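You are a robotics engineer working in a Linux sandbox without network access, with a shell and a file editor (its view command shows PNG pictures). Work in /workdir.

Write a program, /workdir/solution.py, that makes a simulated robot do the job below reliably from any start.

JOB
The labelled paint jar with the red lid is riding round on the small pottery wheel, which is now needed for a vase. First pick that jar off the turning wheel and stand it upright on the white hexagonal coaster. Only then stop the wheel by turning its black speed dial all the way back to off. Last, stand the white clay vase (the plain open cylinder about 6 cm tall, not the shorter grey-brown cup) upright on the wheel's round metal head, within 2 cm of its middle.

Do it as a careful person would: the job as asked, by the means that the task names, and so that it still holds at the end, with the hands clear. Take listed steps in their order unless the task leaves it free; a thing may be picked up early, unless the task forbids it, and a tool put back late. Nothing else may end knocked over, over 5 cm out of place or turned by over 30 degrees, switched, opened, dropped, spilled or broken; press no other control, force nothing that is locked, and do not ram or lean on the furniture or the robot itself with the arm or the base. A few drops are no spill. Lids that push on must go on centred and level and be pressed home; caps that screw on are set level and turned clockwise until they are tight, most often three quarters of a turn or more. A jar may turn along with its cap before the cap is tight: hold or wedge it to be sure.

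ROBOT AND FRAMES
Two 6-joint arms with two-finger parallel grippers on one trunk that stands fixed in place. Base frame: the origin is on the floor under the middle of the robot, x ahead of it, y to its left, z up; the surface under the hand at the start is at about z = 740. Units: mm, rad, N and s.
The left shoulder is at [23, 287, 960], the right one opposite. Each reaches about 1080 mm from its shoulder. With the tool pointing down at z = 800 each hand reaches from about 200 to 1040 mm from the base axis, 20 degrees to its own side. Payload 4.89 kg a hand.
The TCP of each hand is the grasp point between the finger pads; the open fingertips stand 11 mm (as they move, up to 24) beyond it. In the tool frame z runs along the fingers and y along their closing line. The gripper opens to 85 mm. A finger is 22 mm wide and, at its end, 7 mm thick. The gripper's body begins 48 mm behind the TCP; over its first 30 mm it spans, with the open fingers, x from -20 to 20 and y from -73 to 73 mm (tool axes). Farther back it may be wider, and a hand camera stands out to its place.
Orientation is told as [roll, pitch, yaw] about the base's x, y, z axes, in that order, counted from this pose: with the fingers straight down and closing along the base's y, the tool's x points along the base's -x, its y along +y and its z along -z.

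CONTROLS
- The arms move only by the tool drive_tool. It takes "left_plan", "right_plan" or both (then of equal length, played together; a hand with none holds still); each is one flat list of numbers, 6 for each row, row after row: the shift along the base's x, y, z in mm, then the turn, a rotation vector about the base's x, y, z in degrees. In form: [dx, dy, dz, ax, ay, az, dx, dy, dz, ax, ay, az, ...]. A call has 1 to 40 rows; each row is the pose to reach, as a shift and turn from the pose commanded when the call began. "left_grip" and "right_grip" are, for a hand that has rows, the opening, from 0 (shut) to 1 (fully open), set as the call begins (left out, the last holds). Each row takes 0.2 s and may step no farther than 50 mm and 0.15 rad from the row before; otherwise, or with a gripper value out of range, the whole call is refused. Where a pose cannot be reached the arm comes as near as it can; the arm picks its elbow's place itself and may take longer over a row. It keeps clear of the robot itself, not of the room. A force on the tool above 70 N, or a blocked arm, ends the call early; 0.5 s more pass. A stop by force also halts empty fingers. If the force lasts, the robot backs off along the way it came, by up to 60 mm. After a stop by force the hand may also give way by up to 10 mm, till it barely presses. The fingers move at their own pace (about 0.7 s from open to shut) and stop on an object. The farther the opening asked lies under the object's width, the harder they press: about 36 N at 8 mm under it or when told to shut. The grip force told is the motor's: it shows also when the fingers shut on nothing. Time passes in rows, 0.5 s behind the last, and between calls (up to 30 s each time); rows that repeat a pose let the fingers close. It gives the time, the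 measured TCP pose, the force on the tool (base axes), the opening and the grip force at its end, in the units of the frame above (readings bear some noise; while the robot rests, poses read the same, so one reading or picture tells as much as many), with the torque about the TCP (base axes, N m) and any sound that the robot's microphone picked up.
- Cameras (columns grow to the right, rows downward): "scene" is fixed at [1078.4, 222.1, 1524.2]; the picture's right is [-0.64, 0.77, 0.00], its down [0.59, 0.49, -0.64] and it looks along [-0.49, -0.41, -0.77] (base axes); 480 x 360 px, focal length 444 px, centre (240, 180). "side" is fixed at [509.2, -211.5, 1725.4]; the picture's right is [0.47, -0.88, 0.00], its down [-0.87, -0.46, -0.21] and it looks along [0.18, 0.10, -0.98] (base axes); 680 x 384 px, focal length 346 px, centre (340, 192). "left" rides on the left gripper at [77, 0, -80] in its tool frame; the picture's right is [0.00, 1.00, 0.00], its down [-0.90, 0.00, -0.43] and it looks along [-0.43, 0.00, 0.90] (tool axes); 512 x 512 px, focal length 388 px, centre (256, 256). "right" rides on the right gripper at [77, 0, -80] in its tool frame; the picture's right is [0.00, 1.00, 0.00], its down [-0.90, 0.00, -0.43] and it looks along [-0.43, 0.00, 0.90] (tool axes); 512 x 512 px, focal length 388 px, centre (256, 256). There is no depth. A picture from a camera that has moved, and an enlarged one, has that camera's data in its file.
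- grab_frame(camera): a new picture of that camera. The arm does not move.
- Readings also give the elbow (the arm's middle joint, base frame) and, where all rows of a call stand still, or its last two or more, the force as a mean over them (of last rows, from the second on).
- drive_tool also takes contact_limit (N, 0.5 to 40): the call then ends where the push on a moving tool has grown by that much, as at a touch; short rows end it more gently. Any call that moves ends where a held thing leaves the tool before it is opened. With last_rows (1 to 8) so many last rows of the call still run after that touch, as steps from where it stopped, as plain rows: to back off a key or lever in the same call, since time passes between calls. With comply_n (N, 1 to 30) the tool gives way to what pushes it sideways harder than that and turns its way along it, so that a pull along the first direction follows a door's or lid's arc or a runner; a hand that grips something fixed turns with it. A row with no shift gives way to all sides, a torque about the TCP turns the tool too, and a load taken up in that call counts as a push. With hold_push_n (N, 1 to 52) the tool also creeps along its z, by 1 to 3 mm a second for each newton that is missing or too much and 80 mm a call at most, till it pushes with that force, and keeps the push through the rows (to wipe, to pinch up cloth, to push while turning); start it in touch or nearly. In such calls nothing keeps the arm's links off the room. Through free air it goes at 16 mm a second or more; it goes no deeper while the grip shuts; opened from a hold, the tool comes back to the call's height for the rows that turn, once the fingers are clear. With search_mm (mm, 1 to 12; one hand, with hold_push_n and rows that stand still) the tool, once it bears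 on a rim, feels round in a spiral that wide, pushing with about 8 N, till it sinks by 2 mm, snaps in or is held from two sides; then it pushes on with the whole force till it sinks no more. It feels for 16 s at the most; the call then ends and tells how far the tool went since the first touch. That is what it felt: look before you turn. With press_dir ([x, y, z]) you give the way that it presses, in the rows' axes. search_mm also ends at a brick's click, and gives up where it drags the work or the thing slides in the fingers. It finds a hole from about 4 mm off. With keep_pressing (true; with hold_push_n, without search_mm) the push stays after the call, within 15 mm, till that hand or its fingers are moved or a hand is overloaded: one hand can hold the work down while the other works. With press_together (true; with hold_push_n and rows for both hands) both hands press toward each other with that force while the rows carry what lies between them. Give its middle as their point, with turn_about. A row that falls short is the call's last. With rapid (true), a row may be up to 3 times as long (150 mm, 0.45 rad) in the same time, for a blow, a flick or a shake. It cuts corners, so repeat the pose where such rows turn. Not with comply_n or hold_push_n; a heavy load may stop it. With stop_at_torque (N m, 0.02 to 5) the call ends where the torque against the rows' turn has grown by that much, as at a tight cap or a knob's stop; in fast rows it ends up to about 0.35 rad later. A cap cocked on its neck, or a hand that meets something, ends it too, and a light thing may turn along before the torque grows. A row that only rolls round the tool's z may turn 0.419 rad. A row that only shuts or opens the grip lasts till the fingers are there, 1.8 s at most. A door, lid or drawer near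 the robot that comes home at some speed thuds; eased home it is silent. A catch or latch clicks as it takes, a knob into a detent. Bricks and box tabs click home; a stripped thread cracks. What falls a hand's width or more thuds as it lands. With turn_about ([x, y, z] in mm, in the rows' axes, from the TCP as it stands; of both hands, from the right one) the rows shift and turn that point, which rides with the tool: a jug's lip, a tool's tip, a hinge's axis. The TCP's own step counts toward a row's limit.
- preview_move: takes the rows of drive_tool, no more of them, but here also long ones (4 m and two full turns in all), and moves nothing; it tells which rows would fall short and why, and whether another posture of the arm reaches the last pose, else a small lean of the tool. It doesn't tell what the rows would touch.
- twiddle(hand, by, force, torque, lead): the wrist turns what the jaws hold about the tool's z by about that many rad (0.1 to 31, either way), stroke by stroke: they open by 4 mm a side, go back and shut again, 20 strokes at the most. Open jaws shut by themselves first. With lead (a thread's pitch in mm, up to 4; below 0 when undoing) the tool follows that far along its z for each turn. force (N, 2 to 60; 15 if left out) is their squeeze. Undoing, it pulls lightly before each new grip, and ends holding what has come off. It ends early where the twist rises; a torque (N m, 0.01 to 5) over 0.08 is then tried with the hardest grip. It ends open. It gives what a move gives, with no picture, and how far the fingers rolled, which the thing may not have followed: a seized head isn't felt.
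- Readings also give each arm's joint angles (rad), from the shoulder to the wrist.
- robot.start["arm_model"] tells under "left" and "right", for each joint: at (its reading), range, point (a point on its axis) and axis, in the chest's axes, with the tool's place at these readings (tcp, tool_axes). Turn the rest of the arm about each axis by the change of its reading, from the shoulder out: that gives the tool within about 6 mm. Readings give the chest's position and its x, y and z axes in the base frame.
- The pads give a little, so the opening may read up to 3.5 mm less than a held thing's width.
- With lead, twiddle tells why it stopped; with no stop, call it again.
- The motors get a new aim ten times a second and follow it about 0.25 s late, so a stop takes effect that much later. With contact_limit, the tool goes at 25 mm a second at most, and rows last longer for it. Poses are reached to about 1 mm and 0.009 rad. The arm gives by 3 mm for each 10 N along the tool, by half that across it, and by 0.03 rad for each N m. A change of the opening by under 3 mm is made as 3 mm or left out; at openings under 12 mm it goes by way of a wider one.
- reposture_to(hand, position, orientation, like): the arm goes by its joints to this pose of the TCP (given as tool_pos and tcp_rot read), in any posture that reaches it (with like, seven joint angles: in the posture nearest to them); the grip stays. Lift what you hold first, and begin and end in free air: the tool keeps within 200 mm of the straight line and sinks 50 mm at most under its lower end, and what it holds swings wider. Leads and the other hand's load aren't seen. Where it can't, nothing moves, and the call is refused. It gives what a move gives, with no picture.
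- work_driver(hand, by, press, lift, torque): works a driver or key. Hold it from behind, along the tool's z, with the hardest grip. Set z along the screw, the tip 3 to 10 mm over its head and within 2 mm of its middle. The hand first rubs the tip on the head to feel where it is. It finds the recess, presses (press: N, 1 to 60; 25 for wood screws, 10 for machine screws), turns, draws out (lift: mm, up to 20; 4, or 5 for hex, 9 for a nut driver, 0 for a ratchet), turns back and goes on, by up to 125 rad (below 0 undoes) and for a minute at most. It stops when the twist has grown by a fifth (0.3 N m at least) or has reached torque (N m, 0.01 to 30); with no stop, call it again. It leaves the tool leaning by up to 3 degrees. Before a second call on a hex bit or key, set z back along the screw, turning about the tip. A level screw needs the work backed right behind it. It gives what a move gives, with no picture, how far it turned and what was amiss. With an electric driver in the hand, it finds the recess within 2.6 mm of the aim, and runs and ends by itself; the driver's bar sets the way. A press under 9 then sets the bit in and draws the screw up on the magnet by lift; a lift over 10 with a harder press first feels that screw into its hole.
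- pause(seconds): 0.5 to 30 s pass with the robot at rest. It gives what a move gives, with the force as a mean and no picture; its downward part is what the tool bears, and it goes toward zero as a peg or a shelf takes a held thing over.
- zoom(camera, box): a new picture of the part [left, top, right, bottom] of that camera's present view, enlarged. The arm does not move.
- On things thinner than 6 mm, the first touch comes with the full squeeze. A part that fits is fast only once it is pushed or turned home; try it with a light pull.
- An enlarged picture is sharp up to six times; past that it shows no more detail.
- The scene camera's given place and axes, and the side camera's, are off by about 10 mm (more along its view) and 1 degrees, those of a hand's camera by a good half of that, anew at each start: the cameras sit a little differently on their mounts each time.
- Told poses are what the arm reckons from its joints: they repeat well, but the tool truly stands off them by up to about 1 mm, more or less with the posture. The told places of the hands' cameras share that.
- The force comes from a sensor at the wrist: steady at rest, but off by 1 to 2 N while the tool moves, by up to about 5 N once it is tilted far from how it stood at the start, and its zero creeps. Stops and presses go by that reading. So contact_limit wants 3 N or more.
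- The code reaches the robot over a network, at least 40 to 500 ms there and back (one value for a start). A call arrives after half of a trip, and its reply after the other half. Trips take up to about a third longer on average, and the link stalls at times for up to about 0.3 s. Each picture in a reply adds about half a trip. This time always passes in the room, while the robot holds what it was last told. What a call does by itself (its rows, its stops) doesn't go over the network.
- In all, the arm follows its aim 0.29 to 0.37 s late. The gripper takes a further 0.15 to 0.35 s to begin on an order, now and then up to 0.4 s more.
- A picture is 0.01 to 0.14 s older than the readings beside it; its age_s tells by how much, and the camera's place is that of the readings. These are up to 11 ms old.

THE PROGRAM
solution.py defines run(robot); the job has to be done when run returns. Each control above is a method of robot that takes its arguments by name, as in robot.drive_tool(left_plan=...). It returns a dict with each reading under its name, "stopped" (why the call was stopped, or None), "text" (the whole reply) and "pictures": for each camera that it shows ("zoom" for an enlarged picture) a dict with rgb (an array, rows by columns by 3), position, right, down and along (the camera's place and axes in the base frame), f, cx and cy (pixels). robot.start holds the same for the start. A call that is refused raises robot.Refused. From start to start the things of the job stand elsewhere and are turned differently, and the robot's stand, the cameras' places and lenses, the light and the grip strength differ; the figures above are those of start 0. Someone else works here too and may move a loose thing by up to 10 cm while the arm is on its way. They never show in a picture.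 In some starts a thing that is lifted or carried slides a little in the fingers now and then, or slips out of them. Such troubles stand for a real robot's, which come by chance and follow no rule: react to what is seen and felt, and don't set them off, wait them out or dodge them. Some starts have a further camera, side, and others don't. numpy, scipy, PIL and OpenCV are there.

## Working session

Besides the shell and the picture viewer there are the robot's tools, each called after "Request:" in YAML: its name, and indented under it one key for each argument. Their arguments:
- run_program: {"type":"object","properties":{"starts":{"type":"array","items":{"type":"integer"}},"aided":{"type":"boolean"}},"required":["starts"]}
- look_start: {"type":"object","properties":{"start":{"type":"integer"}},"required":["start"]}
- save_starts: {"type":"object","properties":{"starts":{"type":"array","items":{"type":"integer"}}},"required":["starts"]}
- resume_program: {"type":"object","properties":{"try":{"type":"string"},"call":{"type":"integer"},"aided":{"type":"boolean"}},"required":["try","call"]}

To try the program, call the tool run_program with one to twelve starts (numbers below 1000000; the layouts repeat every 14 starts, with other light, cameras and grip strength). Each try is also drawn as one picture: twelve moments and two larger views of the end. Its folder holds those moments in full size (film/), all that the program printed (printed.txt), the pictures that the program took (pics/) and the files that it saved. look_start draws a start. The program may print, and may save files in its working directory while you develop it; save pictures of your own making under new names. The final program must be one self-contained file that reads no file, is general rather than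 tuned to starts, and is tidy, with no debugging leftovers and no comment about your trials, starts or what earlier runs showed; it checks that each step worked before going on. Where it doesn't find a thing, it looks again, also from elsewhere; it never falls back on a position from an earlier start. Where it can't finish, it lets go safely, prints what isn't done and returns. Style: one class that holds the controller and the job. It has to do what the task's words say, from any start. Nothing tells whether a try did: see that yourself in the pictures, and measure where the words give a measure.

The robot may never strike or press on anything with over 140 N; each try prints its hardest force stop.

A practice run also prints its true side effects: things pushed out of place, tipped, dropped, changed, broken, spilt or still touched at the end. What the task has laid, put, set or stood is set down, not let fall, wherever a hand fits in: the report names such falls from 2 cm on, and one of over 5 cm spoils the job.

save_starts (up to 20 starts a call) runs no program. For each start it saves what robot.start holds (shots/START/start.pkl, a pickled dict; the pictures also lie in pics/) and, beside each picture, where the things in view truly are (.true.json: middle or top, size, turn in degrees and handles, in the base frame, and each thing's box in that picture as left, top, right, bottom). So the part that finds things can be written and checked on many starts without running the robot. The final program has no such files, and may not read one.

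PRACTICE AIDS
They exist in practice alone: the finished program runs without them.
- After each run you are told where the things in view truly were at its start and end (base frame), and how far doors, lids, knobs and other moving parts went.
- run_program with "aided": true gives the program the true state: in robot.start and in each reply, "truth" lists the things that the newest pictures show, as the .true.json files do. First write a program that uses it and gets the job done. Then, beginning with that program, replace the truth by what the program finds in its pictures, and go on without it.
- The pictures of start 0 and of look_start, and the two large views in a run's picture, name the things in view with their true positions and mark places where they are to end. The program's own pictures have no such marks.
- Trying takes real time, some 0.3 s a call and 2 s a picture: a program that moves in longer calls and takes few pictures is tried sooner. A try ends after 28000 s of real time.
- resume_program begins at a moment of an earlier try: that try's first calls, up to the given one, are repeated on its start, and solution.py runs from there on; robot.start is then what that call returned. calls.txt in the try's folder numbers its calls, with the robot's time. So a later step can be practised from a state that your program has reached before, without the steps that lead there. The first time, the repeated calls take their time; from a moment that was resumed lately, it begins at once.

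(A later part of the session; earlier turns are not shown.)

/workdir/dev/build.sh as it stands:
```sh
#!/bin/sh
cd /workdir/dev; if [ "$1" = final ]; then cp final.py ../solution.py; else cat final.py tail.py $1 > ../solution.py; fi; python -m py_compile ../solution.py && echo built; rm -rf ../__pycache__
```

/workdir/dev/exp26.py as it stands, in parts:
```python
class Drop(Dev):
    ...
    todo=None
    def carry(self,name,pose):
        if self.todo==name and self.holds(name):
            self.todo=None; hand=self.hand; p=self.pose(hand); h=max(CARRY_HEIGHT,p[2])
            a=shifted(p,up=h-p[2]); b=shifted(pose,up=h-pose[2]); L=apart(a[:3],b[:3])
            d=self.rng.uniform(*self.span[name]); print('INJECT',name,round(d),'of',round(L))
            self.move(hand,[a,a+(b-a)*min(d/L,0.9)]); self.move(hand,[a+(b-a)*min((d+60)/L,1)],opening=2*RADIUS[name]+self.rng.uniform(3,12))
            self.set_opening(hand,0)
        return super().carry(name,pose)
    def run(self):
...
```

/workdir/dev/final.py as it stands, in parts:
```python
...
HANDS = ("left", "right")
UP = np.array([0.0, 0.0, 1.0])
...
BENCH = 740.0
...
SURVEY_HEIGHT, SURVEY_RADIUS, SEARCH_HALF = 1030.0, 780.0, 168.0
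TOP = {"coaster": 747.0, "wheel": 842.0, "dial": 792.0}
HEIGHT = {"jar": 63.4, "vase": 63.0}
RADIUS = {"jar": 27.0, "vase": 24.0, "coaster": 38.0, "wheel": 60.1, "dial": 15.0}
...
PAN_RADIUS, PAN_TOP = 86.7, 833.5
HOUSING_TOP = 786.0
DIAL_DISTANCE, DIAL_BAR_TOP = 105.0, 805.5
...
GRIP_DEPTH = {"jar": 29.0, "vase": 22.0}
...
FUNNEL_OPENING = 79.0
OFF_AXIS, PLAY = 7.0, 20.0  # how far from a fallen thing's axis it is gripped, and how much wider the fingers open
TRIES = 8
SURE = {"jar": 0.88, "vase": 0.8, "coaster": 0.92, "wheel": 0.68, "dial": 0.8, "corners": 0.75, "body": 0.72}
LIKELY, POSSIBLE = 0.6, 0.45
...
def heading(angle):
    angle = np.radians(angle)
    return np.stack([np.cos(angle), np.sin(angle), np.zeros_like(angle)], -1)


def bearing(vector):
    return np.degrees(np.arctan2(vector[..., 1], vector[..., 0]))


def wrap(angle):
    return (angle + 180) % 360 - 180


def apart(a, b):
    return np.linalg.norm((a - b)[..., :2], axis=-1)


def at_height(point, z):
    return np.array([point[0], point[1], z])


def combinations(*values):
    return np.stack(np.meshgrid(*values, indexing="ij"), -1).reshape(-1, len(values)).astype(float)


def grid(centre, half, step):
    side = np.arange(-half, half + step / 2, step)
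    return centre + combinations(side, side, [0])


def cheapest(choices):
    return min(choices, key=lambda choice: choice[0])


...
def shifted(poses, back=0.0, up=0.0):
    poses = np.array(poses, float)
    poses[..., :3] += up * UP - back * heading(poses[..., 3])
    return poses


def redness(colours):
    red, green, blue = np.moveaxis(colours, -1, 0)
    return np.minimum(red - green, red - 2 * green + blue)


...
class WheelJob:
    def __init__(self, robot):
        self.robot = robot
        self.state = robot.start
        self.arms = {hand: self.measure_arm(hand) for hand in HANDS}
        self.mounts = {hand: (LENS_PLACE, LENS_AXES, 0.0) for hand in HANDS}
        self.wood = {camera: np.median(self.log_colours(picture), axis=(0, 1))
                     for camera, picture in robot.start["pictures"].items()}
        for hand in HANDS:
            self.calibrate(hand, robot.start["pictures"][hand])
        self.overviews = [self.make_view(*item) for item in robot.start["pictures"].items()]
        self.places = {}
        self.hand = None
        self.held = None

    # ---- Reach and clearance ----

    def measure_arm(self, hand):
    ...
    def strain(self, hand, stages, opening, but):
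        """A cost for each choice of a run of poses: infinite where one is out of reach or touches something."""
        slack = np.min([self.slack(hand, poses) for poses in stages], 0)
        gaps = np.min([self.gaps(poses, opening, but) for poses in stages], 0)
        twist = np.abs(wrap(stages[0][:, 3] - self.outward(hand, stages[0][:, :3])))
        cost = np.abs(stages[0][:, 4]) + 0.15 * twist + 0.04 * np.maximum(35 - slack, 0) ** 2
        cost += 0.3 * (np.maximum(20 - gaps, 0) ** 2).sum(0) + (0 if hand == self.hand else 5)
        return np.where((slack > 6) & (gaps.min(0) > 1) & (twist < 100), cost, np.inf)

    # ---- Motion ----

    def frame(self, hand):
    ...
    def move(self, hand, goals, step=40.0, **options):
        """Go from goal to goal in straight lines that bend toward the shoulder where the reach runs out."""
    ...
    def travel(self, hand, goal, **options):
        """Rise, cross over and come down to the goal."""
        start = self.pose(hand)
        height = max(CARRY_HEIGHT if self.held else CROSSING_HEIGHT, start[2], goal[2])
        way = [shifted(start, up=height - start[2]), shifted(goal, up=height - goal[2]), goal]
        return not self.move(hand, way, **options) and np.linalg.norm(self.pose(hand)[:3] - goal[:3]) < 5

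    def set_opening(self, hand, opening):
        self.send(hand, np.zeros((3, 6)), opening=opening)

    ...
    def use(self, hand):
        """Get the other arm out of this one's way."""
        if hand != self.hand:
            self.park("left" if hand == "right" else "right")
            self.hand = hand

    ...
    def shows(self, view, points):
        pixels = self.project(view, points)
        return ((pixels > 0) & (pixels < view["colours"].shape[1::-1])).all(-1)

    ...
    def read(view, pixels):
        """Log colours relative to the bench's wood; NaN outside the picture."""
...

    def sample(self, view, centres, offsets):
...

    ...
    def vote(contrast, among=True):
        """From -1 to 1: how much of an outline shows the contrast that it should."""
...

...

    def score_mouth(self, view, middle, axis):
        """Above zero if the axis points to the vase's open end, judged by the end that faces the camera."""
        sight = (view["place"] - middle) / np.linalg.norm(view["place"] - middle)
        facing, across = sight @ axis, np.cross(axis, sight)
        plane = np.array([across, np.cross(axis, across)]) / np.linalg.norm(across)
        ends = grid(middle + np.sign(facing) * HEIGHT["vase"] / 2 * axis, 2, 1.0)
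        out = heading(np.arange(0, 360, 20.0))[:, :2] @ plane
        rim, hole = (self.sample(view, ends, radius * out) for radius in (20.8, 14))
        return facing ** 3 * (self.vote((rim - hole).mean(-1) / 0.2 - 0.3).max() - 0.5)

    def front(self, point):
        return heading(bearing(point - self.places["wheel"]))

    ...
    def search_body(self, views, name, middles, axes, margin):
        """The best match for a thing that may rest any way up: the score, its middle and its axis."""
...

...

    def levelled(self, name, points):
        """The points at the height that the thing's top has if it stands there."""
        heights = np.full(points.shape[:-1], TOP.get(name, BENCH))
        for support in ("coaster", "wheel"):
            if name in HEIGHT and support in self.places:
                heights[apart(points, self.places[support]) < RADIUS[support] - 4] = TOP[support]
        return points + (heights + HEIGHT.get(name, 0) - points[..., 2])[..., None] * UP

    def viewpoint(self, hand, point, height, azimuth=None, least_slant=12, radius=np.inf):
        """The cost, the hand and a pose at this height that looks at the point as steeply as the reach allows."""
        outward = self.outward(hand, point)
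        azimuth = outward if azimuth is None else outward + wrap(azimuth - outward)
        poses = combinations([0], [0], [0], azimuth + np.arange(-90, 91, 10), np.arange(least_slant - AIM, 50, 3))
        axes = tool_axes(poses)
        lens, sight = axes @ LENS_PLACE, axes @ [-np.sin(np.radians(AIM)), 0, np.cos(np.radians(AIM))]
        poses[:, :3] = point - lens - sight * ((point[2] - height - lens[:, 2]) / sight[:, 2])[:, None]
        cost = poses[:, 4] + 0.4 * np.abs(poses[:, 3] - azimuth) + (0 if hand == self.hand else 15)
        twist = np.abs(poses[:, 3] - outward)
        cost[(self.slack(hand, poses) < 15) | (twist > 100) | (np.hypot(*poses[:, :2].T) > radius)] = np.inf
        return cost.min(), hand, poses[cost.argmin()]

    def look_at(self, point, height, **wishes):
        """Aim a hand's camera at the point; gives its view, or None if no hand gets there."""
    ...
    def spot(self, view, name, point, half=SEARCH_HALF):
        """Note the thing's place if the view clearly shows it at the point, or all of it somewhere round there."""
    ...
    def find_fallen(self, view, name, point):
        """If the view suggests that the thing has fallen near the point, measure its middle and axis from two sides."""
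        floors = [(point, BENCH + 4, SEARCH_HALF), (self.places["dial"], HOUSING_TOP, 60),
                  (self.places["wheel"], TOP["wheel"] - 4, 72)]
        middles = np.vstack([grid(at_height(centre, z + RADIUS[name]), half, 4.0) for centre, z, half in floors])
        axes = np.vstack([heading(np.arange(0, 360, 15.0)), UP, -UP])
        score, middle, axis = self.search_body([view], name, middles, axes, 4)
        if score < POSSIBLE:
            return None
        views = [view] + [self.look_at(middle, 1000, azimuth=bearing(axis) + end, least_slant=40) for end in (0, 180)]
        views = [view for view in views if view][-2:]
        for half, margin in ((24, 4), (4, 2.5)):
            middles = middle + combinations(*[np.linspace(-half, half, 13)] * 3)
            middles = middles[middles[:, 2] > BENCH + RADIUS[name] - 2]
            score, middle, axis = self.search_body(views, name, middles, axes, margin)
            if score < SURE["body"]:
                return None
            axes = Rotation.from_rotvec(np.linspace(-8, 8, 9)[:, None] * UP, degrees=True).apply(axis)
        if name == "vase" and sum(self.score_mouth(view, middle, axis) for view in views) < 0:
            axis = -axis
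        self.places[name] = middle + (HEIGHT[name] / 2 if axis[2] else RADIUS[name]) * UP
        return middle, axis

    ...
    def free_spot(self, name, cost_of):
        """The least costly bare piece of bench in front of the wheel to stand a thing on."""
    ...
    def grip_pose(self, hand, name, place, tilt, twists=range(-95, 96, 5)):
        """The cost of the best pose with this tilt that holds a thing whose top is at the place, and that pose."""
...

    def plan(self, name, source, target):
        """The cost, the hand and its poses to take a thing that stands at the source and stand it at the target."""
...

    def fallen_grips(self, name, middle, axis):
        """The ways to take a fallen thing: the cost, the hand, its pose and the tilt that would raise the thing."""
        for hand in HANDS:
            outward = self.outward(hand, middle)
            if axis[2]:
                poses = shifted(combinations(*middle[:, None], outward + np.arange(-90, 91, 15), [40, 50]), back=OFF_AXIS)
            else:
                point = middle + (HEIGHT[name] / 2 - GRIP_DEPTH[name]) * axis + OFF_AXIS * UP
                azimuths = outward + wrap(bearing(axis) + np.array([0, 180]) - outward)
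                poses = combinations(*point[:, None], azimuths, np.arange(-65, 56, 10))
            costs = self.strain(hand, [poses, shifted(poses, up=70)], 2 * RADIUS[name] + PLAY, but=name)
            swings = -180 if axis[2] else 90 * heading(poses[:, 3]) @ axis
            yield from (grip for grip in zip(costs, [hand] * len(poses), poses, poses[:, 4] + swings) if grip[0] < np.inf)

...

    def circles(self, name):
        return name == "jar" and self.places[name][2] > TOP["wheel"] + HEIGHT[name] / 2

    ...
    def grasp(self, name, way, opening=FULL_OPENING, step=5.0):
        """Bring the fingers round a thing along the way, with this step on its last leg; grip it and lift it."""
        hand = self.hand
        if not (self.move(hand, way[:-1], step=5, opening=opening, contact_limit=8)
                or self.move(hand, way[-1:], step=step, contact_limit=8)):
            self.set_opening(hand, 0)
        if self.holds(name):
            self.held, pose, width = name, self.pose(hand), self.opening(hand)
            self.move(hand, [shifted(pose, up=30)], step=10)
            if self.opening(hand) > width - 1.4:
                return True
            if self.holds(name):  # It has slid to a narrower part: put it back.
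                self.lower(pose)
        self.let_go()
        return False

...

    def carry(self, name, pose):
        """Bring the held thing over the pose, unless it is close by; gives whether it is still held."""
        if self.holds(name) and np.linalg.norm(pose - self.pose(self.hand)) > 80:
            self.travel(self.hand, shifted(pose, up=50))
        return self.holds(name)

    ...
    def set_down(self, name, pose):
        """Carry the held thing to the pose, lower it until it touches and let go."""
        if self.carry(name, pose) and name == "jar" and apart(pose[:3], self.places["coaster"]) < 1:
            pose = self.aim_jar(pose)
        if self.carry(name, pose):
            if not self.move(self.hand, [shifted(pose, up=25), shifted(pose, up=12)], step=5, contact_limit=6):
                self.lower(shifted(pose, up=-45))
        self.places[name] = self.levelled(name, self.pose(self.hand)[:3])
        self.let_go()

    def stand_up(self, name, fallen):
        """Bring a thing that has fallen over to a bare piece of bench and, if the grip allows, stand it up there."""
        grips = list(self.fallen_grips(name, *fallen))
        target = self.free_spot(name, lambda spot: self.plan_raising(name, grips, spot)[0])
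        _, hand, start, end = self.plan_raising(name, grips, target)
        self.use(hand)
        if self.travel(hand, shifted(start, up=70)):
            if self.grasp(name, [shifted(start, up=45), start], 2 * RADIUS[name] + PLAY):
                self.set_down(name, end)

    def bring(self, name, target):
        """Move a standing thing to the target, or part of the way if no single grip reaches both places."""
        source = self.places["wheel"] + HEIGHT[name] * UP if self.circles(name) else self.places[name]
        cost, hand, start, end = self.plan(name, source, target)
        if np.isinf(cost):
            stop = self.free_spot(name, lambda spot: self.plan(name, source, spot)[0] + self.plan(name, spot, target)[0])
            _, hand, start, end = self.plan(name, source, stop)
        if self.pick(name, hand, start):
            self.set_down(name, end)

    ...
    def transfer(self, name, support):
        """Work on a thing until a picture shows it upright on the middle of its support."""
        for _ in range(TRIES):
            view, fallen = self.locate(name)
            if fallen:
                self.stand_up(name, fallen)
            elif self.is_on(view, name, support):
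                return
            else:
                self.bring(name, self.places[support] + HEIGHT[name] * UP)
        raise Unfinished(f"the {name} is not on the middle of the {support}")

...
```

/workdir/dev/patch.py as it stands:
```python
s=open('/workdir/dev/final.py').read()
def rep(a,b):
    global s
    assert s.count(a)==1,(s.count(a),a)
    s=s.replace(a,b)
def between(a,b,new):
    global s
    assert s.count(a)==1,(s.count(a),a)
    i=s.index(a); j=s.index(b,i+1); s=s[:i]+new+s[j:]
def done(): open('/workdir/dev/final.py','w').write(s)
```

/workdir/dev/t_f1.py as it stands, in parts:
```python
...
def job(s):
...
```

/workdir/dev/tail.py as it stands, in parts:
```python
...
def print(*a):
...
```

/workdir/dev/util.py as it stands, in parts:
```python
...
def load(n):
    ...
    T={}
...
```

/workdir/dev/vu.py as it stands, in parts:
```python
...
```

```bash
cd /workdir/dev && cat > p7.py <<'E'
from patch import *
import patch
rep("OFF_AXIS, PLAY = 7.0, 20.0 ","OFF_AXIS, PLAY = 7.0, 18.0 ")
rep("TRIES = 8","TRIES = 10")
rep("        self.held = None\n\n    # ---- Reach","        self.held = None\n        self.blocked = []\n\n    # ---- Reach")
rep('''(0 if hand == self.hand else 5)
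        return np.where((slack''','''(0 if hand == self.hand else 5)
        for pose in self.blocked:
            alike = np.abs(heading(stages[0][:, 3]) @ heading(pose[3])) > 0.75
            cost += 2000 * (alike & (apart(stages[0], pose) < 30))
        return np.where((slack''')
between('    def score_mouth(','    def front(','''    def score_top(self, view, name, middle, axis):
        """Above zero if the axis points to the jar's lid or the vase's mouth, judged by the end that is in view."""
        sight = (view["place"] - middle) / np.linalg.norm(view["place"] - middle)
        facing, across = sight @ axis, np.cross(axis, sight)
        plane = np.array([across, np.cross(axis, across)]) / np.linalg.norm(across)
        ends = grid(middle + np.sign(facing) * HEIGHT[name] / 2 * axis, 2, 1.0)
        out = heading(np.arange(0, 360, 20.0))[:, :2] @ plane
        rim, face = (self.sample(view, ends, radius * out) for radius in (20.8, 14))
        if name == "jar":
            return facing ** 3 * self.vote((redness(face) - 0.33) / 0.2).mean()
        return facing ** 3 * (self.vote((rim - face).mean(-1) / 0.2 - 0.3).max() - 0.5)

''')
between('    def levelled(','    def viewpoint(','''    def levelled(self, name, points):
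        """The points at the height that the thing's top has if it stands there."""
        heights = np.full(points.shape[:-1], TOP.get(name, BENCH))
        if name in HEIGHT and "dial" in self.places:
            front = self.front(self.places["dial"])
            offsets = (points - self.places["dial"]) @ np.column_stack([front, np.cross(UP, front)])
            heights[(np.abs(offsets) < HOUSING_HALF).all(-1)] = HOUSING_TOP
            for support in ("coaster", "wheel"):
                heights[apart(points, self.places[support]) < RADIUS[support] - 4] = TOP[support]
        return points + (heights + HEIGHT.get(name, 0) - points[..., 2])[..., None] * UP

''')
rep("HOUSING_TOP = 786.0","HOUSING_TOP, HOUSING_HALF = 786.0, (42.0, 88.0)  # the deck round the dial")
between('        floors = [(point','        self.places[name] = middle + (HEIGHT','''        middles = self.levelled(name, grid(point, SEARCH_HALF + 40, 4.0)) - HEIGHT[name] / 2 * UP
        axes = np.vstack([heading(np.arange(0, 360, 15.0)), UP, -UP])
        score, middle, axis = self.search_body([view], name, middles[self.shows(view, middles)], axes, 4)
        if score < POSSIBLE:
            return None
        views = [view] + [self.look_at(middle, 1000, azimuth=bearing(axis) + end, least_slant=40) for end in (0, 180)]
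        views = [view for view in views if view][-2:]
        for half, margin in ((24, 4), (7, 2.5)):
            middles = middle + combinations(*[np.linspace(-half, half, 13)] * 3)
            middles = middles[middles[:, 2] > BENCH + RADIUS[name] - 2]
            score, middle, axis = self.search_body(views, name, middles, axes, margin)
            if score < SURE["body"]:
                return None
            if sum(self.score_top(view, name, middle, axis) for view in views) < 0:
                axis = -axis
            axes = Rotation.from_rotvec(np.linspace(-12, 12, 9)[:, None] * UP, degrees=True).apply(axis)
''')
between('    def fallen_grips(','    def circles(','''    def fallen_grips(self, hand, name, middle, axis):
        """The poses that take a fallen thing by its sides or by its ends, each with its cost and the opening for it."""
        outward = self.outward(hand, middle)
        if axis[2]:
            poses = combinations(*middle[:, None], outward + np.arange(-90, 91, 15), [40, 50])
            ways = [(shifted(poses, back=OFF_AXIS), 2 * RADIUS[name], 0)]
        else:
            # A thing that lies higher than the bench lies among others, and has most likely rolled against one.
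            crowded = 1500 * (middle[2] > BENCH + RADIUS[name] + 4)
            ways = [(combinations(*(middle + along * axis + OFF_AXIS * UP)[:, None],
                                  outward + wrap(bearing(axis) - outward + np.array([turn, turn + 180])),
                                  np.arange(-65, 56, 10)), width, extra)
                    for along, turn, width, extra in ((HEIGHT[name] / 2 - GRIP_DEPTH[name], 0, 2 * RADIUS[name], crowded),
                                                      (20, 0, 2 * RADIUS[name], crowded + 50), (0, 90, HEIGHT[name], 0))]
        for poses, width, extra in ways:
            costs = extra + self.strain(hand, [poses, shifted(poses, up=70)], width + PLAY, but=name)
            yield from ((cost, hand, pose, width + PLAY) for cost, pose in zip(costs, poses) if cost < np.inf)

    def plan_raising(self, name, axis, grips, target):
        """The best of the grips to stand a fallen thing at the target, or else to lay it there crosswise."""
        laid = target + (GRIP_DEPTH[name] + RADIUS[name] + OFF_AXIS - HEIGHT[name]) * UP
        choices = [(np.inf,)]
        for cost, hand, start, opening in grips:
            ahead = round(heading(start[3]) @ axis)
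            if ahead and abs(start[4] + 90 * ahead) < 70:
                setting, end = self.grip_pose(hand, name, target, start[4] + 90 * ahead)
            else:
                twists = (-80, 80) if ahead or axis[2] else (-10, 10)
                setting, end = self.grip_pose(hand, name, laid, start[4] + 90 * axis[2], twists)
                cost += 1000
            choices.append((cost + setting, hand, start, end, opening))
        return cheapest(choices)

    def holds(self):
        return 40 < self.opening(self.hand) < 65

''')
patch.s=patch.s.replace('self.holds(name)','self.holds()')
between('        if not (self.move(hand, way[:-1]','        if self.holds():\n            self.held, pose','''        if (self.move(hand, way[:-1], step=5, opening=opening, contact_limit=8)
                or self.move(hand, way[-1:], step=step, contact_limit=8)):
            self.blocked.append(way[-1])
        else:
            self.set_opening(hand, 0)
''')
rep('''            self.held, pose, width = name, self.pose(hand), self.opening(hand)
''','''            self.held, self.blocked = name, []
            pose, width = self.pose(hand), self.opening(hand)
''')
between('    def stand_up(','    def bring(','''    def stand_up(self, name, middle, axis):
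        """Bring a thing that has fallen over to a bare piece of bench and, if the grip allows, stand it up there."""
        grips = [grip for hand in HANDS for grip in self.fallen_grips(hand, name, middle, axis)]
        target = self.free_spot(name, lambda spot: self.plan_raising(name, axis, grips, spot)[0])
        _, hand, start, end, opening = self.plan_raising(name, axis, grips, target)
        self.use(hand)
        if self.travel(hand, shifted(start, up=70)) and self.grasp(name, [shifted(start, up=45), start], opening):
            self.set_down(name, end)

''')
rep("self.stand_up(name, fallen)","self.stand_up(name, *fallen)")
rep('''    def carry(self, name, pose):''','''    def carry(self, pose):''')
patch.s=patch.s.replace('self.carry(name, pose)','self.carry(pose)')
done()
E
python p7.py && python - <<'E'
s=open('/workdir/dev/exp26.py').read()
s=s.replace("def carry(self,name,pose):\n        if self.todo==name and self.holds(name):","def carry(self,pose):\n        name=self.held\n        if self.todo==name and self.holds():").replace("super().carry(name,pose)","super().carry(pose)")
s=s.replace("self.move(hand,[a,a+(b-a)*min(d/L,0.9)]); self.move","self.move(hand,[a,a+(b-a)*min(d/L,0.9)]) or self.move")
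open('/workdir/dev/exp26.py','w').write(s)
E
cat > t_ff.py <<'E'
# offline: fine fit on stored view pairs + plan
from vu import *
from t_f1 import job
import re,time
for run,ids in (('021_start38',(14,15,16)),('021_start37',(14,15,16)),('021_start39',(14,15,16)),('021_start39',(25,26,27)),('021_start40',(14,15,16)),('021_start40',(-1,))):
    V=views(run); j=job(int(run.split('start')[1])); j.blocked=[]; t=V[ids[-1]]['truth']
    j.places={'vase':np.array(t['dry clay vase']['centre'])+31.5*UP,'coaster':at_height(t['hexagonal clay coaster']['centre'],747),'wheel':np.array(t['top of the wheel head']['top']),'dial':at_height(t['wheel speed dial']['centre'],792)}
    q=[V[i] for i in ids[1:]]; j.look_at=lambda *a,**k: q.pop(0) if q else None
    c=np.array(t['red paint jar']['centre']); a=(np.array(t['red paint jar lid']['centre'])-c)/27; t0=time.time()
    sp=j.spot(V[ids[0]],'jar',c+np.array([20,-30,0]))
    r=None if sp else j.find_fallen(V[ids[0]],'jar',c+np.array([20,-30,0]))
    print(run,ids,'spot',sp and j.places['jar']-c,None if r is None else (r[0]-c-1.7*a,r[1],a),round(time.time()-t0,1))
    if r is not None and r[1][2]<0.5:
        t0=time.time(); grips=[g for h in HANDS for g in j.fallen_grips(h,'jar',*r)]
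        f=j.front(j.places['dial']); p=j.plan_raising('jar',r[1],grips,j.levelled('jar',j.places['wheel']+280*f+60*np.cross(UP,f)))
        print('   ',len(grips),p,round(time.time()-t0,1))
    elif sp: print('   ',j.plan('jar',j.places['jar'],j.places['coaster']+63.4*UP))
E
sed -n 1,25p t_f1.py; python t_ff.py
```

```text
from util import *
from final import *
import time
np.set_printoptions(suppress=True,precision=2,linewidth=170)
class R: pass
def job(s):
    r=R(); r.start=s; return WheelJob(r)
if __name__=='__main__':
    print(LENS_AXES.T)
    import kin
    s,t=truth(0); j=job(s); a=kin.Arm(s,'right')
    for q in [[900,-100,880,20,40],[700,200,800,70,10],[500,-300,1000,-40,-15]]:
        q=np.array(q,float); print(j.slack('right',q),a.ik(q[:3],kin.tool(q[3],q[4]))[1],np.abs(tool_axes(q)-kin.tool(q[3],q[4])).max())
    C=pickle.load(open('cal.pkl','rb')); M={}
    for n in ALL:
        s,t=truth(n); j=job(s)
        for h in HANDS:
            t0=time.time(); j.calibrate(h,s['pictures'][h]); pl,ax,q=j.mounts[h]; M[n,h]=j.mounts[h]
            d=np.linalg.norm(pl-C[n,h][0])
            if q<0.85 or d>0.3: print(n,h,pl-LENS_PLACE,Rotation.from_matrix(LENS_AXES.T@ax).as_rotvec(degrees=True),round(q,2),round(d,2),round(time.time()-t0,2))
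    pickle.dump(M,open('mounts.pkl','wb'))Traceback (most recent call last):
  File "/workdir/dev/t_ff.py", line 6, in <module>
    V=views(run); j=job(int(run.split('start')[1])); j.blocked=[]; t=V[ids[-1]]['truth']
                    ~~~^^^^^^^^^^^^^^^^^^^^^^^^^^^^
  File "/workdir/dev/t_f1.py", line 7, in job
    r=R(); r.start=s; return WheelJob(r)
                             ~~~~~~~~^^^
  File "/workdir/dev/final.py", line 105, in __init__
    self.arms = {hand: self.measure_arm(hand) for hand in HANDS}
                       ~~~~~~~~~~~~~~~~^^^^^^
  File "/workdir/dev/final.py", line 120, in measure_arm
    model = self.robot.start["arm_model"][hand]
            ~~~~~~~~~~~~~~~~^^^^^^^^^^^^^
TypeError: 'int' object is not subscriptable
```

```bash
cd /workdir/dev && sed -i "s/j=job(int(run.split('start')\[1\]))/j=job(truth(int(run.split('start')[1]))[0])/" t_ff.py && python t_ff.py
```

```text
021_start38 (14, 15, 16) spot False (array([-1.73, -2.57, -1.57]), array([0.41, 0.91, 0.  ]), array([ 0.33,  0.93, -0.04])) 2.6
    7 (np.float64(1069.7590025458846), 'left', array([848.83,  59.  , 772.37, -24.  ,   5.  ]), array([735.58,  70.56, 774.  ,  -7.21,   5.  ]), 81.4) 0.0
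021_start37 (14, 15, 16) spot False (array([ 2.3 , -0.74, -1.47]), array([-0.63, -0.78,  0.  ]), array([-0.67, -0.74,  0.  ])) 2.2
    31 (np.float64(1068.6773323457348), 'right', array([838.17, -92.  , 781.53, -39.  ,   5.  ]), array([770.58, 106.56, 774.  ,  17.83,   5.  ]), 81.4) 0.1
021_start39 (14, 15, 16) spot False (array([ 1.7 , -0.27, -1.13]), array([-1.  , -0.05,  0.  ]), array([-1.  , -0.04,  0.  ])) 2.2
    44 (np.float64(1100.543617948925), 'left', array([791.  , -95.33, 787.87, -87.  ,   5.  ]), array([736.63,  72.17, 774.  , -27.05,   5.  ]), 81.4) 0.3
021_start39 (25, 26, 27) spot False (array([ 3.3 , -0.71, -1.26]), array([-1.,  0.,  0.]), array([-0.96, -0.07,  0.07])) 2.5
    45 (np.float64(1102.3329340995874), 'right', array([ 816.67, -118.83,  783.87,   90.  ,   15.  ]), array([736.63,  72.17, 774.  ,  16.82,  15.  ]), 81.4) 0.3
021_start40 (14, 15, 16) spot False (array([ 1.67,  0.33, -2.33]), array([0., 0., 1.]), array([0., 0., 1.])) 2.0
021_start40 (-1,) spot [-1.25 -1.59 33.4 ] None 0.0
    (np.float64(90.60546239691112), 'left', array([854.75,  -5.59, 820.4 , -19.62,  40.  ]), array([668.  , 124.  , 781.4 , -14.53,  40.  ]))
```

```bash
cd /workdir/dev && sh build.sh exp26.py && cat > rec.py <<'E'
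import sys,re,glob
for pat in sys.argv[1:]:
  for d in sorted(glob.glob(f'/workdir/runs/{pat}'),key=lambda d:int(d.split('start')[1].split('_')[0])):
    print('==',d.split('/')[-1]); out=[]; last=None
    for l in open(d+'/log.txt'):
        l=re.sub(r' +',' ',l.strip()).replace('[ ','[')
        if l.startswith('INJECT'): print(' '.join(out)); out=[l]
        elif 'left the tool' in l: out.append('DROP'+l.split()[0])
        elif l.startswith('body'): last=l
        elif l.startswith('= find_fallen'): out.append('F:'+last[last.index(']')+2:]); last=None
        elif l.startswith('find_fallen') and last: out.append('nf'+last.split('] ')[1][:4]); last=None
        elif l.startswith('stand_up'): out.append('STAND')
        elif l.startswith('pick'): out.append('pick')
        elif l.startswith('= pick False'): out.append('FAIL')
        elif l.startswith('set_down'): out.append('set'+re.sub(r'\.\d?','',l[l.index('['):]))
        elif 'contact_limit\': 8' in l and 'stopped' in l: out.append('BLOCKED'+l.split()[0])
        elif l.startswith(('RESULT','Not done','Traceback')): out.append(l)
        elif l.startswith('TRUTH') and not re.match('TRUTH (orbit|red paint jar|dry clay vase|wheel speed)',l): out.append('MOVED '+l[6:].split(' tilt')[0])
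        elif 'stopped in' in l and 'as much as was asked' not in l and 'torque' not in l: out.append('STOP'+l.split()[0])
    print(' '.join(out))
E
```

```text
built
```

Request:
run_program:
  starts: [37,38,39,40]
  aided: true

```text
start 37: the program ran to its end; ended at 450 s after 181 calls; force stops 0; side effects: red paint was dropped, not set down; picture: runs/022_start37/film.png
truly, at the start (base frame, mm): red paint jar middle [1020.0, -37.0, 872.0], turned 57.0 degrees; hexagonal clay coaster middle [581.0, -73.0, 743.0], turned 53.0 degrees; wheel speed dial middle [937.0, 25.0, 794.0], turned to 60.0 degrees (shut 0.0, open 120.0); dry clay vase middle [1019.0, 385.0, 771.0], turned -16.0 degrees; clay roller middle [590.0, -407.0, 765.0], turned -135.0 degrees; water bowl middle [750.0, -417.0, 768.0], turned -135.0 degrees; water jug middle [891.0, -332.0, 812.0], turned 115.0 degrees; water sprayer trigger middle [979.0, -251.0, 920.0], turned to -0.0 degrees (shut 0.0, open 20.0); lump of soft clay middle [533.0, -343.0, 766.0]; unpainted clay star middle [758.0, -229.0, 752.0], turned -135.0 degrees; round clay coaster middle [619.0, -230.0, 743.0], turned -135.0 degrees; art brush middle [810.0, -589.0, 866.0], turned -117.0 degrees; art brush middle [840.0, -571.0, 864.0], turned -40.0 degrees; canvas board middle [548.0, -364.0, 746.0], turned -135.0 degrees; art brush middle [838.0, -584.0, 866.0], turned -37.0 degrees; art brush middle [822.0, -592.0, 866.0], turned -85.0 degrees
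truly, at the end (base frame, mm): red paint jar middle [861.0, -43.0, 779.0], turned 104.0 degrees; hexagonal clay coaster middle [581.0, -73.0, 743.0], turned 53.0 degrees; wheel speed dial middle [937.0, 25.0, 794.0], turned to 60.0 degrees (shut 0.0, open 120.0); dry clay vase middle [1019.0, 385.0, 771.0], turned -16.0 degrees; top of the wheel head top [1011.0, -49.0, 842.0], turned 13.0 degrees; red paint jar lid middle [862.0, -41.0, 806.0], turned 104.0 degrees; damp clay cup middle [864.0, -112.0, 774.0], turned -133.0 degrees; damp clay tile middle [789.0, -57.0, 752.0], turned -139.0 degrees; ware board middle [778.0, -135.0, 744.0], turned -135.0 degrees; damp clay bowl middle [807.0, -171.0, 762.0], turned -135.0 degrees; wheel head middle [1011.0, -50.0, 838.0], turned to 164667.5 degrees (shut 0.0, open 180.0); mini pottery wheel middle [990.0, -29.0, 787.0], turned -135.0 degrees; unpainted clay star middle [758.0, -229.0, 752.0], turned -135.0 degrees; water sprayer trigger middle [979.0, -251.0, 920.0], turned to -0.0 degrees (shut 0.0, open 20.0); water sprayer middle [1001.0, -272.0, 852.0], turned -45.0 degrees; water jug middle [891.0, -332.0, 812.0], turned 115.0 degrees
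truly, parts that move: wheel speed dial turns from 0 (shut) to 120 (open) degrees: 60 at the start, 60 to 60 on the way, 60 at the end; water sprayer trigger turns from 0 (shut) to 20 (open) degrees: -0 at the start, -0 to -0 on the way, -0 at the end; wheel head turns from 0 (shut) to 180 (open) degrees: 12614.3 at the start, 12614.3 to 164668 on the way, 164668 at the end; kitchen scale tare button slides from 0 (shut) to 2 (open) mm: -0 at the start, -0 to -0 on the way, -0 at the end
RESULT jar [579. -74. 777.] [581. -73. 743.]
Not done the jar is not on the middle of the coaster

start 38: the program ran to its end; ended at 665 s after 264 calls; force stops 0; side effects: red paint was dropped, not set down; dry vase was dropped, not set down; picture: runs/022_start38/film.png
truly, at the start (base frame, mm): red paint jar middle [989.0, -76.0, 872.0], turned 35.0 degrees; hexagonal clay coaster middle [637.0, -9.0, 743.0], turned 115.0 degrees; wheel speed dial middle [902.0, -11.0, 794.0], turned to 60.0 degrees (shut 0.0, open 120.0); dry clay vase middle [784.0, 63.0, 771.0], turned 11.0 degrees; top of the wheel head top [976.0, -85.0, 842.0], turned 45.0 degrees; round clay coaster middle [583.0, -266.0, 743.0], turned -135.0 degrees; unpainted clay star middle [723.0, -264.0, 752.0], turned -135.0 degrees; lump of soft clay middle [498.0, -379.0, 766.0]; damp clay bowl middle [772.0, -206.0, 762.0], turned -135.0 degrees; ware board middle [742.0, -170.0, 744.0], turned -135.0 degrees; canvas board middle [513.0, -400.0, 746.0], turned -135.0 degrees; clay roller middle [555.0, -442.0, 765.0], turned -135.0 degrees; damp clay tile middle [762.0, -90.0, 752.0], turned -135.0 degrees; damp clay cup middle [831.0, -145.0, 774.0], turned -135.0 degrees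; water bowl middle [714.0, -453.0, 768.0], turned -135.0 degrees; water sprayer trigger middle [944.0, -286.0, 920.0], turned to -0.0 degrees (shut 0.0, open 20.0)
truly, at the end (base frame, mm): red paint jar middle [635.0, -8.0, 777.0], turned 112.0 degrees; hexagonal clay coaster middle [637.0, -9.0, 743.0], turned 115.0 degrees; wheel speed dial middle [902.0, -11.0, 794.0], turned to 0.0 degrees (shut 0.0, open 120.0); dry clay vase middle [977.0, -83.0, 873.0], turned -9.0 degrees; top of the wheel head top [976.0, -85.0, 842.0], turned -110.0 degrees; lump of soft clay middle [498.0, -379.0, 766.0]; clay roller middle [555.0, -442.0, 765.0], turned -135.0 degrees; canvas board middle [513.0, -400.0, 746.0], turned -135.0 degrees; pink sponge middle [484.0, -647.0, 756.0]; care card middle [569.0, -583.0, 740.0], its own corners [[499.0, -560.0, 740.0], [582.0, -656.0, 740.0], [640.0, -606.0, 740.0], [556.0, -511.0, 740.0]], 100% lying open; emery cloth middle [383.0, -665.0, 743.0], its own corners [[366.0, -612.0, 755.0], [284.0, -631.0, 744.0], [456.0, -757.0, 745.0], [465.0, -700.0, 740.0]], 100% lying open; sanding sponge middle [258.0, -651.0, 753.0]; wooden modelling spatula middle [635.0, -518.0, 742.0], turned -45.0 degrees; rubber stamp middle [566.0, -714.0, 777.0], turned -125.0 degrees; art brush middle [775.0, -624.0, 866.0], turned -117.0 degrees; round clay coaster middle [583.0, -266.0, 743.0], turned -135.0 degrees
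truly, parts that move: wheel speed dial turns from 0 (shut) to 120 (open) degrees: 60 at the start, -0 to 60 on the way, 0 at the end; water sprayer trigger turns from 0 (shut) to 20 (open) degrees: -0 at the start, -0 to -0 on the way, -0 at the end; wheel head turns from 0 (shut) to 180 (open) degrees: 6069.5 at the start, 6069.5 to 154825 on the way, 154825 at the end; kitchen scale tare button slides from 0 (shut) to 2 (open) mm: -0 at the start, -0 to -0 on the way, -0 at the end; power knob turns from 0 (shut) to 70 (open) degrees: 0 at the start, 0 to 0 on the way, 0 at the end; heat dial turns from 0 (shut) to 120 (open) degrees: 0 at the start, 0 to 0 on the way, 0 at the end
RESULT jar [635. -10. 777.] [637.  -9. 743.]
RESULT jar [635.  -8. 777.] [637.  -9. 743.]
RESULT vase [977. -83. 873.] [976. -85. 842.]

start 39: the program ran to its end; ended at 393 s after 182 calls; force stops 0; side effects: red paint tipped; red paint was dropped, not set down; picture: runs/022_start39/film.png
truly, at the start (base frame, mm): red paint jar middle [991.0, -82.0, 872.0], turned 10.0 degrees; hexagonal clay coaster middle [508.0, -68.0, 743.0], turned -90.0 degrees; wheel speed dial middle [902.0, -10.0, 794.0], turned to 60.0 degrees (shut 0.0, open 120.0); dry clay vase middle [617.0, 164.0, 771.0], turned 90.0 degrees; top of the wheel head top [976.0, -85.0, 842.0], turned 20.0 degrees; round clay coaster middle [583.0, -265.0, 743.0], turned -135.0 degrees; unpainted clay star middle [723.0, -264.0, 752.0], turned -135.0 degrees; damp clay bowl middle [772.0, -206.0, 762.0], turned -135.0 degrees; ware board middle [742.0, -170.0, 744.0], turned -135.0 degrees; lump of soft clay middle [498.0, -378.0, 766.0]; damp clay tile middle [762.0, -90.0, 752.0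], turned -135.0 degrees; damp clay cup middle [831.0, -144.0, 774.0], turned -135.0 degrees; canvas board middle [513.0, -399.0, 746.0], turned -135.0 degrees; clay roller middle [555.0, -442.0, 765.0], turned -135.0 degrees; water sprayer trigger middle [944.0, -286.0, 920.0], turned to -0.0 degrees (shut 0.0, open 20.0); water jug middle [856.0, -368.0, 812.0], turned 115.0 degrees
truly, at the end (base frame, mm): red paint jar middle [814.0, -69.0, 783.0], turned 29.0 degrees; hexagonal clay coaster middle [508.0, -68.0, 743.0], turned -90.0 degrees; wheel speed dial middle [902.0, -10.0, 794.0], turned to 60.0 degrees (shut 0.0, open 120.0); dry clay vase middle [617.0, 164.0, 771.0], turned 90.0 degrees; top of the wheel head top [976.0, -85.0, 842.0], turned 99.0 degrees; water bowl middle [714.0, -452.0, 768.0], turned -135.0 degrees; water jug middle [856.0, -368.0, 812.0], turned 115.0 degrees; unpainted clay star middle [722.0, -265.0, 752.0], turned -135.0 degrees; water sprayer trigger middle [944.0, -286.0, 920.0], turned to -0.0 degrees (shut 0.0, open 20.0); clay roller middle [555.0, -442.0, 765.0], turned -135.0 degrees; round clay coaster middle [583.0, -265.0, 743.0], turned -135.0 degrees; lump of soft clay middle [498.0, -378.0, 766.0]; art brush middle [805.0, -606.0, 864.0], turned -40.0 degrees; damp clay bowl middle [771.0, -207.0, 762.0], turned -135.0 degrees; canvas board middle [513.0, -399.0, 746.0], turned -135.0 degrees; art brush middle [802.0, -619.0, 866.0], turned -37.0 degrees
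truly, parts that move: wheel speed dial turns from 0 (shut) to 120 (open) degrees: 60 at the start, 60 to 60 on the way, 60 at the end; water sprayer trigger turns from 0 (shut) to 20 (open) degrees: -0 at the start, -0 to -0 on the way, -0 at the end; wheel head turns from 0 (shut) to 180 (open) degrees: 11404.7 at the start, 11404.7 to 142232 on the way, 142232 at the end; kitchen scale tare button slides from 0 (shut) to 2 (open) mm: -0 at the start, -0 to -0 on the way, -0 at the end
Not done the jar was not found

start 40: the program ran to its end; ended at 697 s after 264 calls; force stops 0; side effects: red paint was dropped, not set down; dry vase was dropped, not set down; picture: runs/022_start40/film.png
truly, at the start (base frame, mm): red paint jar middle [985.0, -72.0, 872.0], turned 57.0 degrees; hexagonal clay coaster middle [668.0, 124.0, 743.0], turned 154.0 degrees; wheel speed dial middle [902.0, -11.0, 794.0], turned to 60.0 degrees (shut 0.0, open 120.0); dry clay vase middle [886.0, 214.0, 771.0], turned 98.0 degrees; top of the wheel head top [976.0, -85.0, 842.0], turned 67.0 degrees; round clay coaster middle [583.0, -266.0, 743.0], turned -135.0 degrees; lump of soft clay middle [498.0, -379.0, 766.0]; unpainted clay star middle [723.0, -264.0, 752.0], turned -135.0 degrees; ware board middle [742.0, -170.0, 744.0], turned -135.0 degrees; damp clay bowl middle [772.0, -206.0, 762.0], turned -135.0 degrees; canvas board middle [513.0, -400.0, 746.0], turned -135.0 degrees; damp clay tile middle [762.0, -90.0, 752.0], turned -135.0 degrees; clay roller middle [555.0, -442.0, 765.0], turned -135.0 degrees; damp clay cup middle [831.0, -145.0, 774.0], turned -135.0 degrees; water bowl middle [714.0, -453.0, 768.0], turned -135.0 degrees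; water sprayer trigger middle [944.0, -286.0, 920.0], turned to -0.0 degrees (shut 0.0, open 20.0)
truly, at the end (base frame, mm): red paint jar middle [664.0, 122.0, 777.0], turned -103.0 degrees; hexagonal clay coaster middle [668.0, 124.0, 743.0], turned 154.0 degrees; wheel speed dial middle [902.0, -11.0, 794.0], turned to 0.0 degrees (shut 0.0, open 120.0); dry clay vase middle [975.0, -85.0, 873.0], turned 36.0 degrees; top of the wheel head top [976.0, -85.0, 842.0], turned -95.0 degrees; lump of soft clay middle [498.0, -379.0, 766.0]; clay roller middle [555.0, -442.0, 765.0], turned -135.0 degrees; canvas board middle [513.0, -400.0, 746.0], turned -135.0 degrees; pink sponge middle [484.0, -647.0, 756.0]; care card middle [569.0, -583.0, 740.0], its own corners [[499.0, -560.0, 740.0], [582.0, -656.0, 740.0], [640.0, -606.0, 740.0], [556.0, -511.0, 740.0]], 100% lying open; emery cloth middle [383.0, -665.0, 743.0], its own corners [[366.0, -612.0, 755.0], [284.0, -631.0, 744.0], [456.0, -757.0, 745.0], [465.0, -700.0, 740.0]], 100% lying open; sanding sponge middle [258.0, -651.0, 753.0]; wooden modelling spatula middle [635.0, -518.0, 742.0], turned -45.0 degrees; rubber stamp middle [566.0, -714.0, 777.0], turned -125.0 degrees; art brush middle [775.0, -624.0, 866.0], turned -117.0 degrees; round clay coaster middle [583.0, -266.0, 743.0], turned -135.0 degrees
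truly, parts that move: wheel speed dial turns from 0 (shut) to 120 (open) degrees: 60 at the start, -0 to 60.1 on the way, 0 at the end; water sprayer trigger turns from 0 (shut) to 20 (open) degrees: -0 at the start, -0 to -0 on the way, -0 at the end; kitchen scale tare button slides from 0 (shut) to 2 (open) mm: -0 at the start, -0 to -0 on the way, -0 at the end; wheel head turns from 0 (shut) to 180 (open) degrees: 6411.5 at the start, 6411.5 to 163840 on the way, 163840 at the end; top drawer slides from 0 (shut) to 304 (open) mm: 0 at the start, 0 to 0 on the way, 0 at the end; heat dial turns from 0 (shut) to 120 (open) degrees: 0 at the start, 0 to 0 on the way, 0 at the end; power knob turns from 0 (shut) to 70 (open) degrees: 0 at the start, 0 to 0 on the way, 0 at the end
RESULT jar [667. 124. 777.] [668. 124. 743.]
RESULT jar [664. 122. 777.] [668. 124. 743.]
RESULT vase [975. -85. 873.] [976. -85. 842.]
```

```bash
cd /workdir && python dev/rec.py '022_*'
```

```text
== 022_start37
MOVED art brush [840. -571. 864.] MOVED art brush [838. -584. 866.] MOVED art brush [822. -592. 866.] pick set[579 -71 781 21 40 ]
INJECT jar 80 of 428 DROP#33 pick set[579 -71 781 21 40 ] RESULT jar [579. -74. 777.] [581. -73. 743.] pick set[1018 -49 876 18 40 ] pick set[579 -73 781 21 40 ]
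INJECT jar 99 of 430 MOVED damp clay tile [790. -57. 752.] pick BLOCKED#99 FAIL pick BLOCKED#109 FAIL pick BLOCKED#119 FAIL pick BLOCKED#129 FAIL pick BLOCKED#139 FAIL pick BLOCKED#149 FAIL pick BLOCKED#159 FAIL pick BLOCKED#169 FAIL pick BLOCKED#179 FAIL Not done the jar is not on the middle of the coaster
== 022_start38
pick set[636 -8 781 24 40 ]
INJECT jar 103 of 346 pick set[636 -8 781 24 40 ] RESULT jar [635. -10. 777.] [637. -9. 743.] pick set[984 -84 876 12 40 ] pick set[636 -10 781 24 40 ]
INJECT jar 84 of 345 F:0.95 [828.7 -81.8 768.9] 132 0.0 err [3.7 -4.8 -6.1] STAND set[776 197 774 22 15 ] F:0.94 [772.8 195.8 765.4] 111 0.0 err [-0.2 -0.2 -1.6] STAND set[861 282 774 64 -45 ] pick set[636 -10 781 -26 40 ] RESULT jar [635. -8. 777.] [637. -9. 743.] pick set[976 -84 883 17 22]
INJECT vase 50 of 242 pick FAIL nf0.41 nf0.32 nf0.58 F:0.94 [699.9 1.9 762.3] -51 0.0 err [2.9 -0.1 -0.7] STAND set[862 198 781 30 55 ] pick set[976 -84 883 12 35 ] RESULT vase [977. -83. 873.] [976. -85. 842.]
== 022_start39
pick set[506 -67 781 24 40 ]
INJECT jar 78 of 467 nf0.67 MOVED paper towel [214. -785. 740.] nf0.59 MOVED paper towel [176. -831. 741.] MOVED paper towel [214. -785. 740.] MOVED paper towel [176. -831. 741.] MOVED paper towel [214. -785. 740.] MOVED paper towel [176. -831. 741.] MOVED paper towel [214. -785. 740.] nf0.47 nf0.52 nf0.44 nf0.41 nf0.39 nf0.34 nf0.31 nf0.37 nf0.38 nf0.34 nf0.7  MOVED art brush [802. -619. 866.] MOVED art brush [805. -606. 864.] MOVED art brush [802. -619. 866.] MOVED art brush [805. -606. 864.] MOVED art brush [802. -619. 866.] nf0.7  MOVED art brush [805. -606. 864.] MOVED art brush [802. -619. 866.] MOVED art brush [805. -606. 864.] MOVED art brush [802. -619. 866.] MOVED art brush [805. -606. 864.] MOVED art brush [775. -624. 866.] MOVED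 art brush [802. -619. 866.] MOVED art brush [787. -627. 866.] nf0.42 nf0.37 nf0.67 nf0.64 nf0.34 nf0.38 nf0.34 nf0.35 nf0.35 nf0.56 MOVED art brush [805. -606. 864.] MOVED art brush [802. -619. 866.] MOVED art brush [805. -606. 864.] MOVED art brush [802. -619. 866.] MOVED art brush [805. -606. 864.] MOVED art brush [802. -619. 866.] nf0.71 Not done the jar was not found
== 022_start40
pick set[668 121 781 32 40 ]
INJECT jar 87 of 368 F:0.89 [820.5 33.9 765.4] 105 0.0 err [1.5 -2.1 -1.6] STAND set[606 27 774 -24 -45 ] pick set[668 121 781 -14 40 ] RESULT jar [667. 124. 777.] [668. 124. 743.] pick set[982 -85 876 12 40 ] pick set[667 123 781 32 40 ]
INJECT jar 123 of 370 F:0.92 [779.7 71. 765.4] 138 0.0 err [1.7 -3. -1.6] STAND set[649 -99 774 17 -45 ] pick set[667 123 781 32 40 ] RESULT jar [664. 122. 777.] [668. 124. 743.] pick set[974 -85 883 -26 45 ]
INJECT vase 78 of 314 nf0.52 F:0.86 [782.3 32.8 764. ] 12 0.0 err [3.3 0.8 2. ] STAND set[863 114 771 -21 -5 ] F:0.83 [864.3 120.4 765.2] 69 0.0 err [1.3 4.4 3.2] STAND set[691 -53 781 -27 35 ] pick set[974 -85 883 12 22] RESULT vase [975. -85. 873.] [976. -85. 842.]
```

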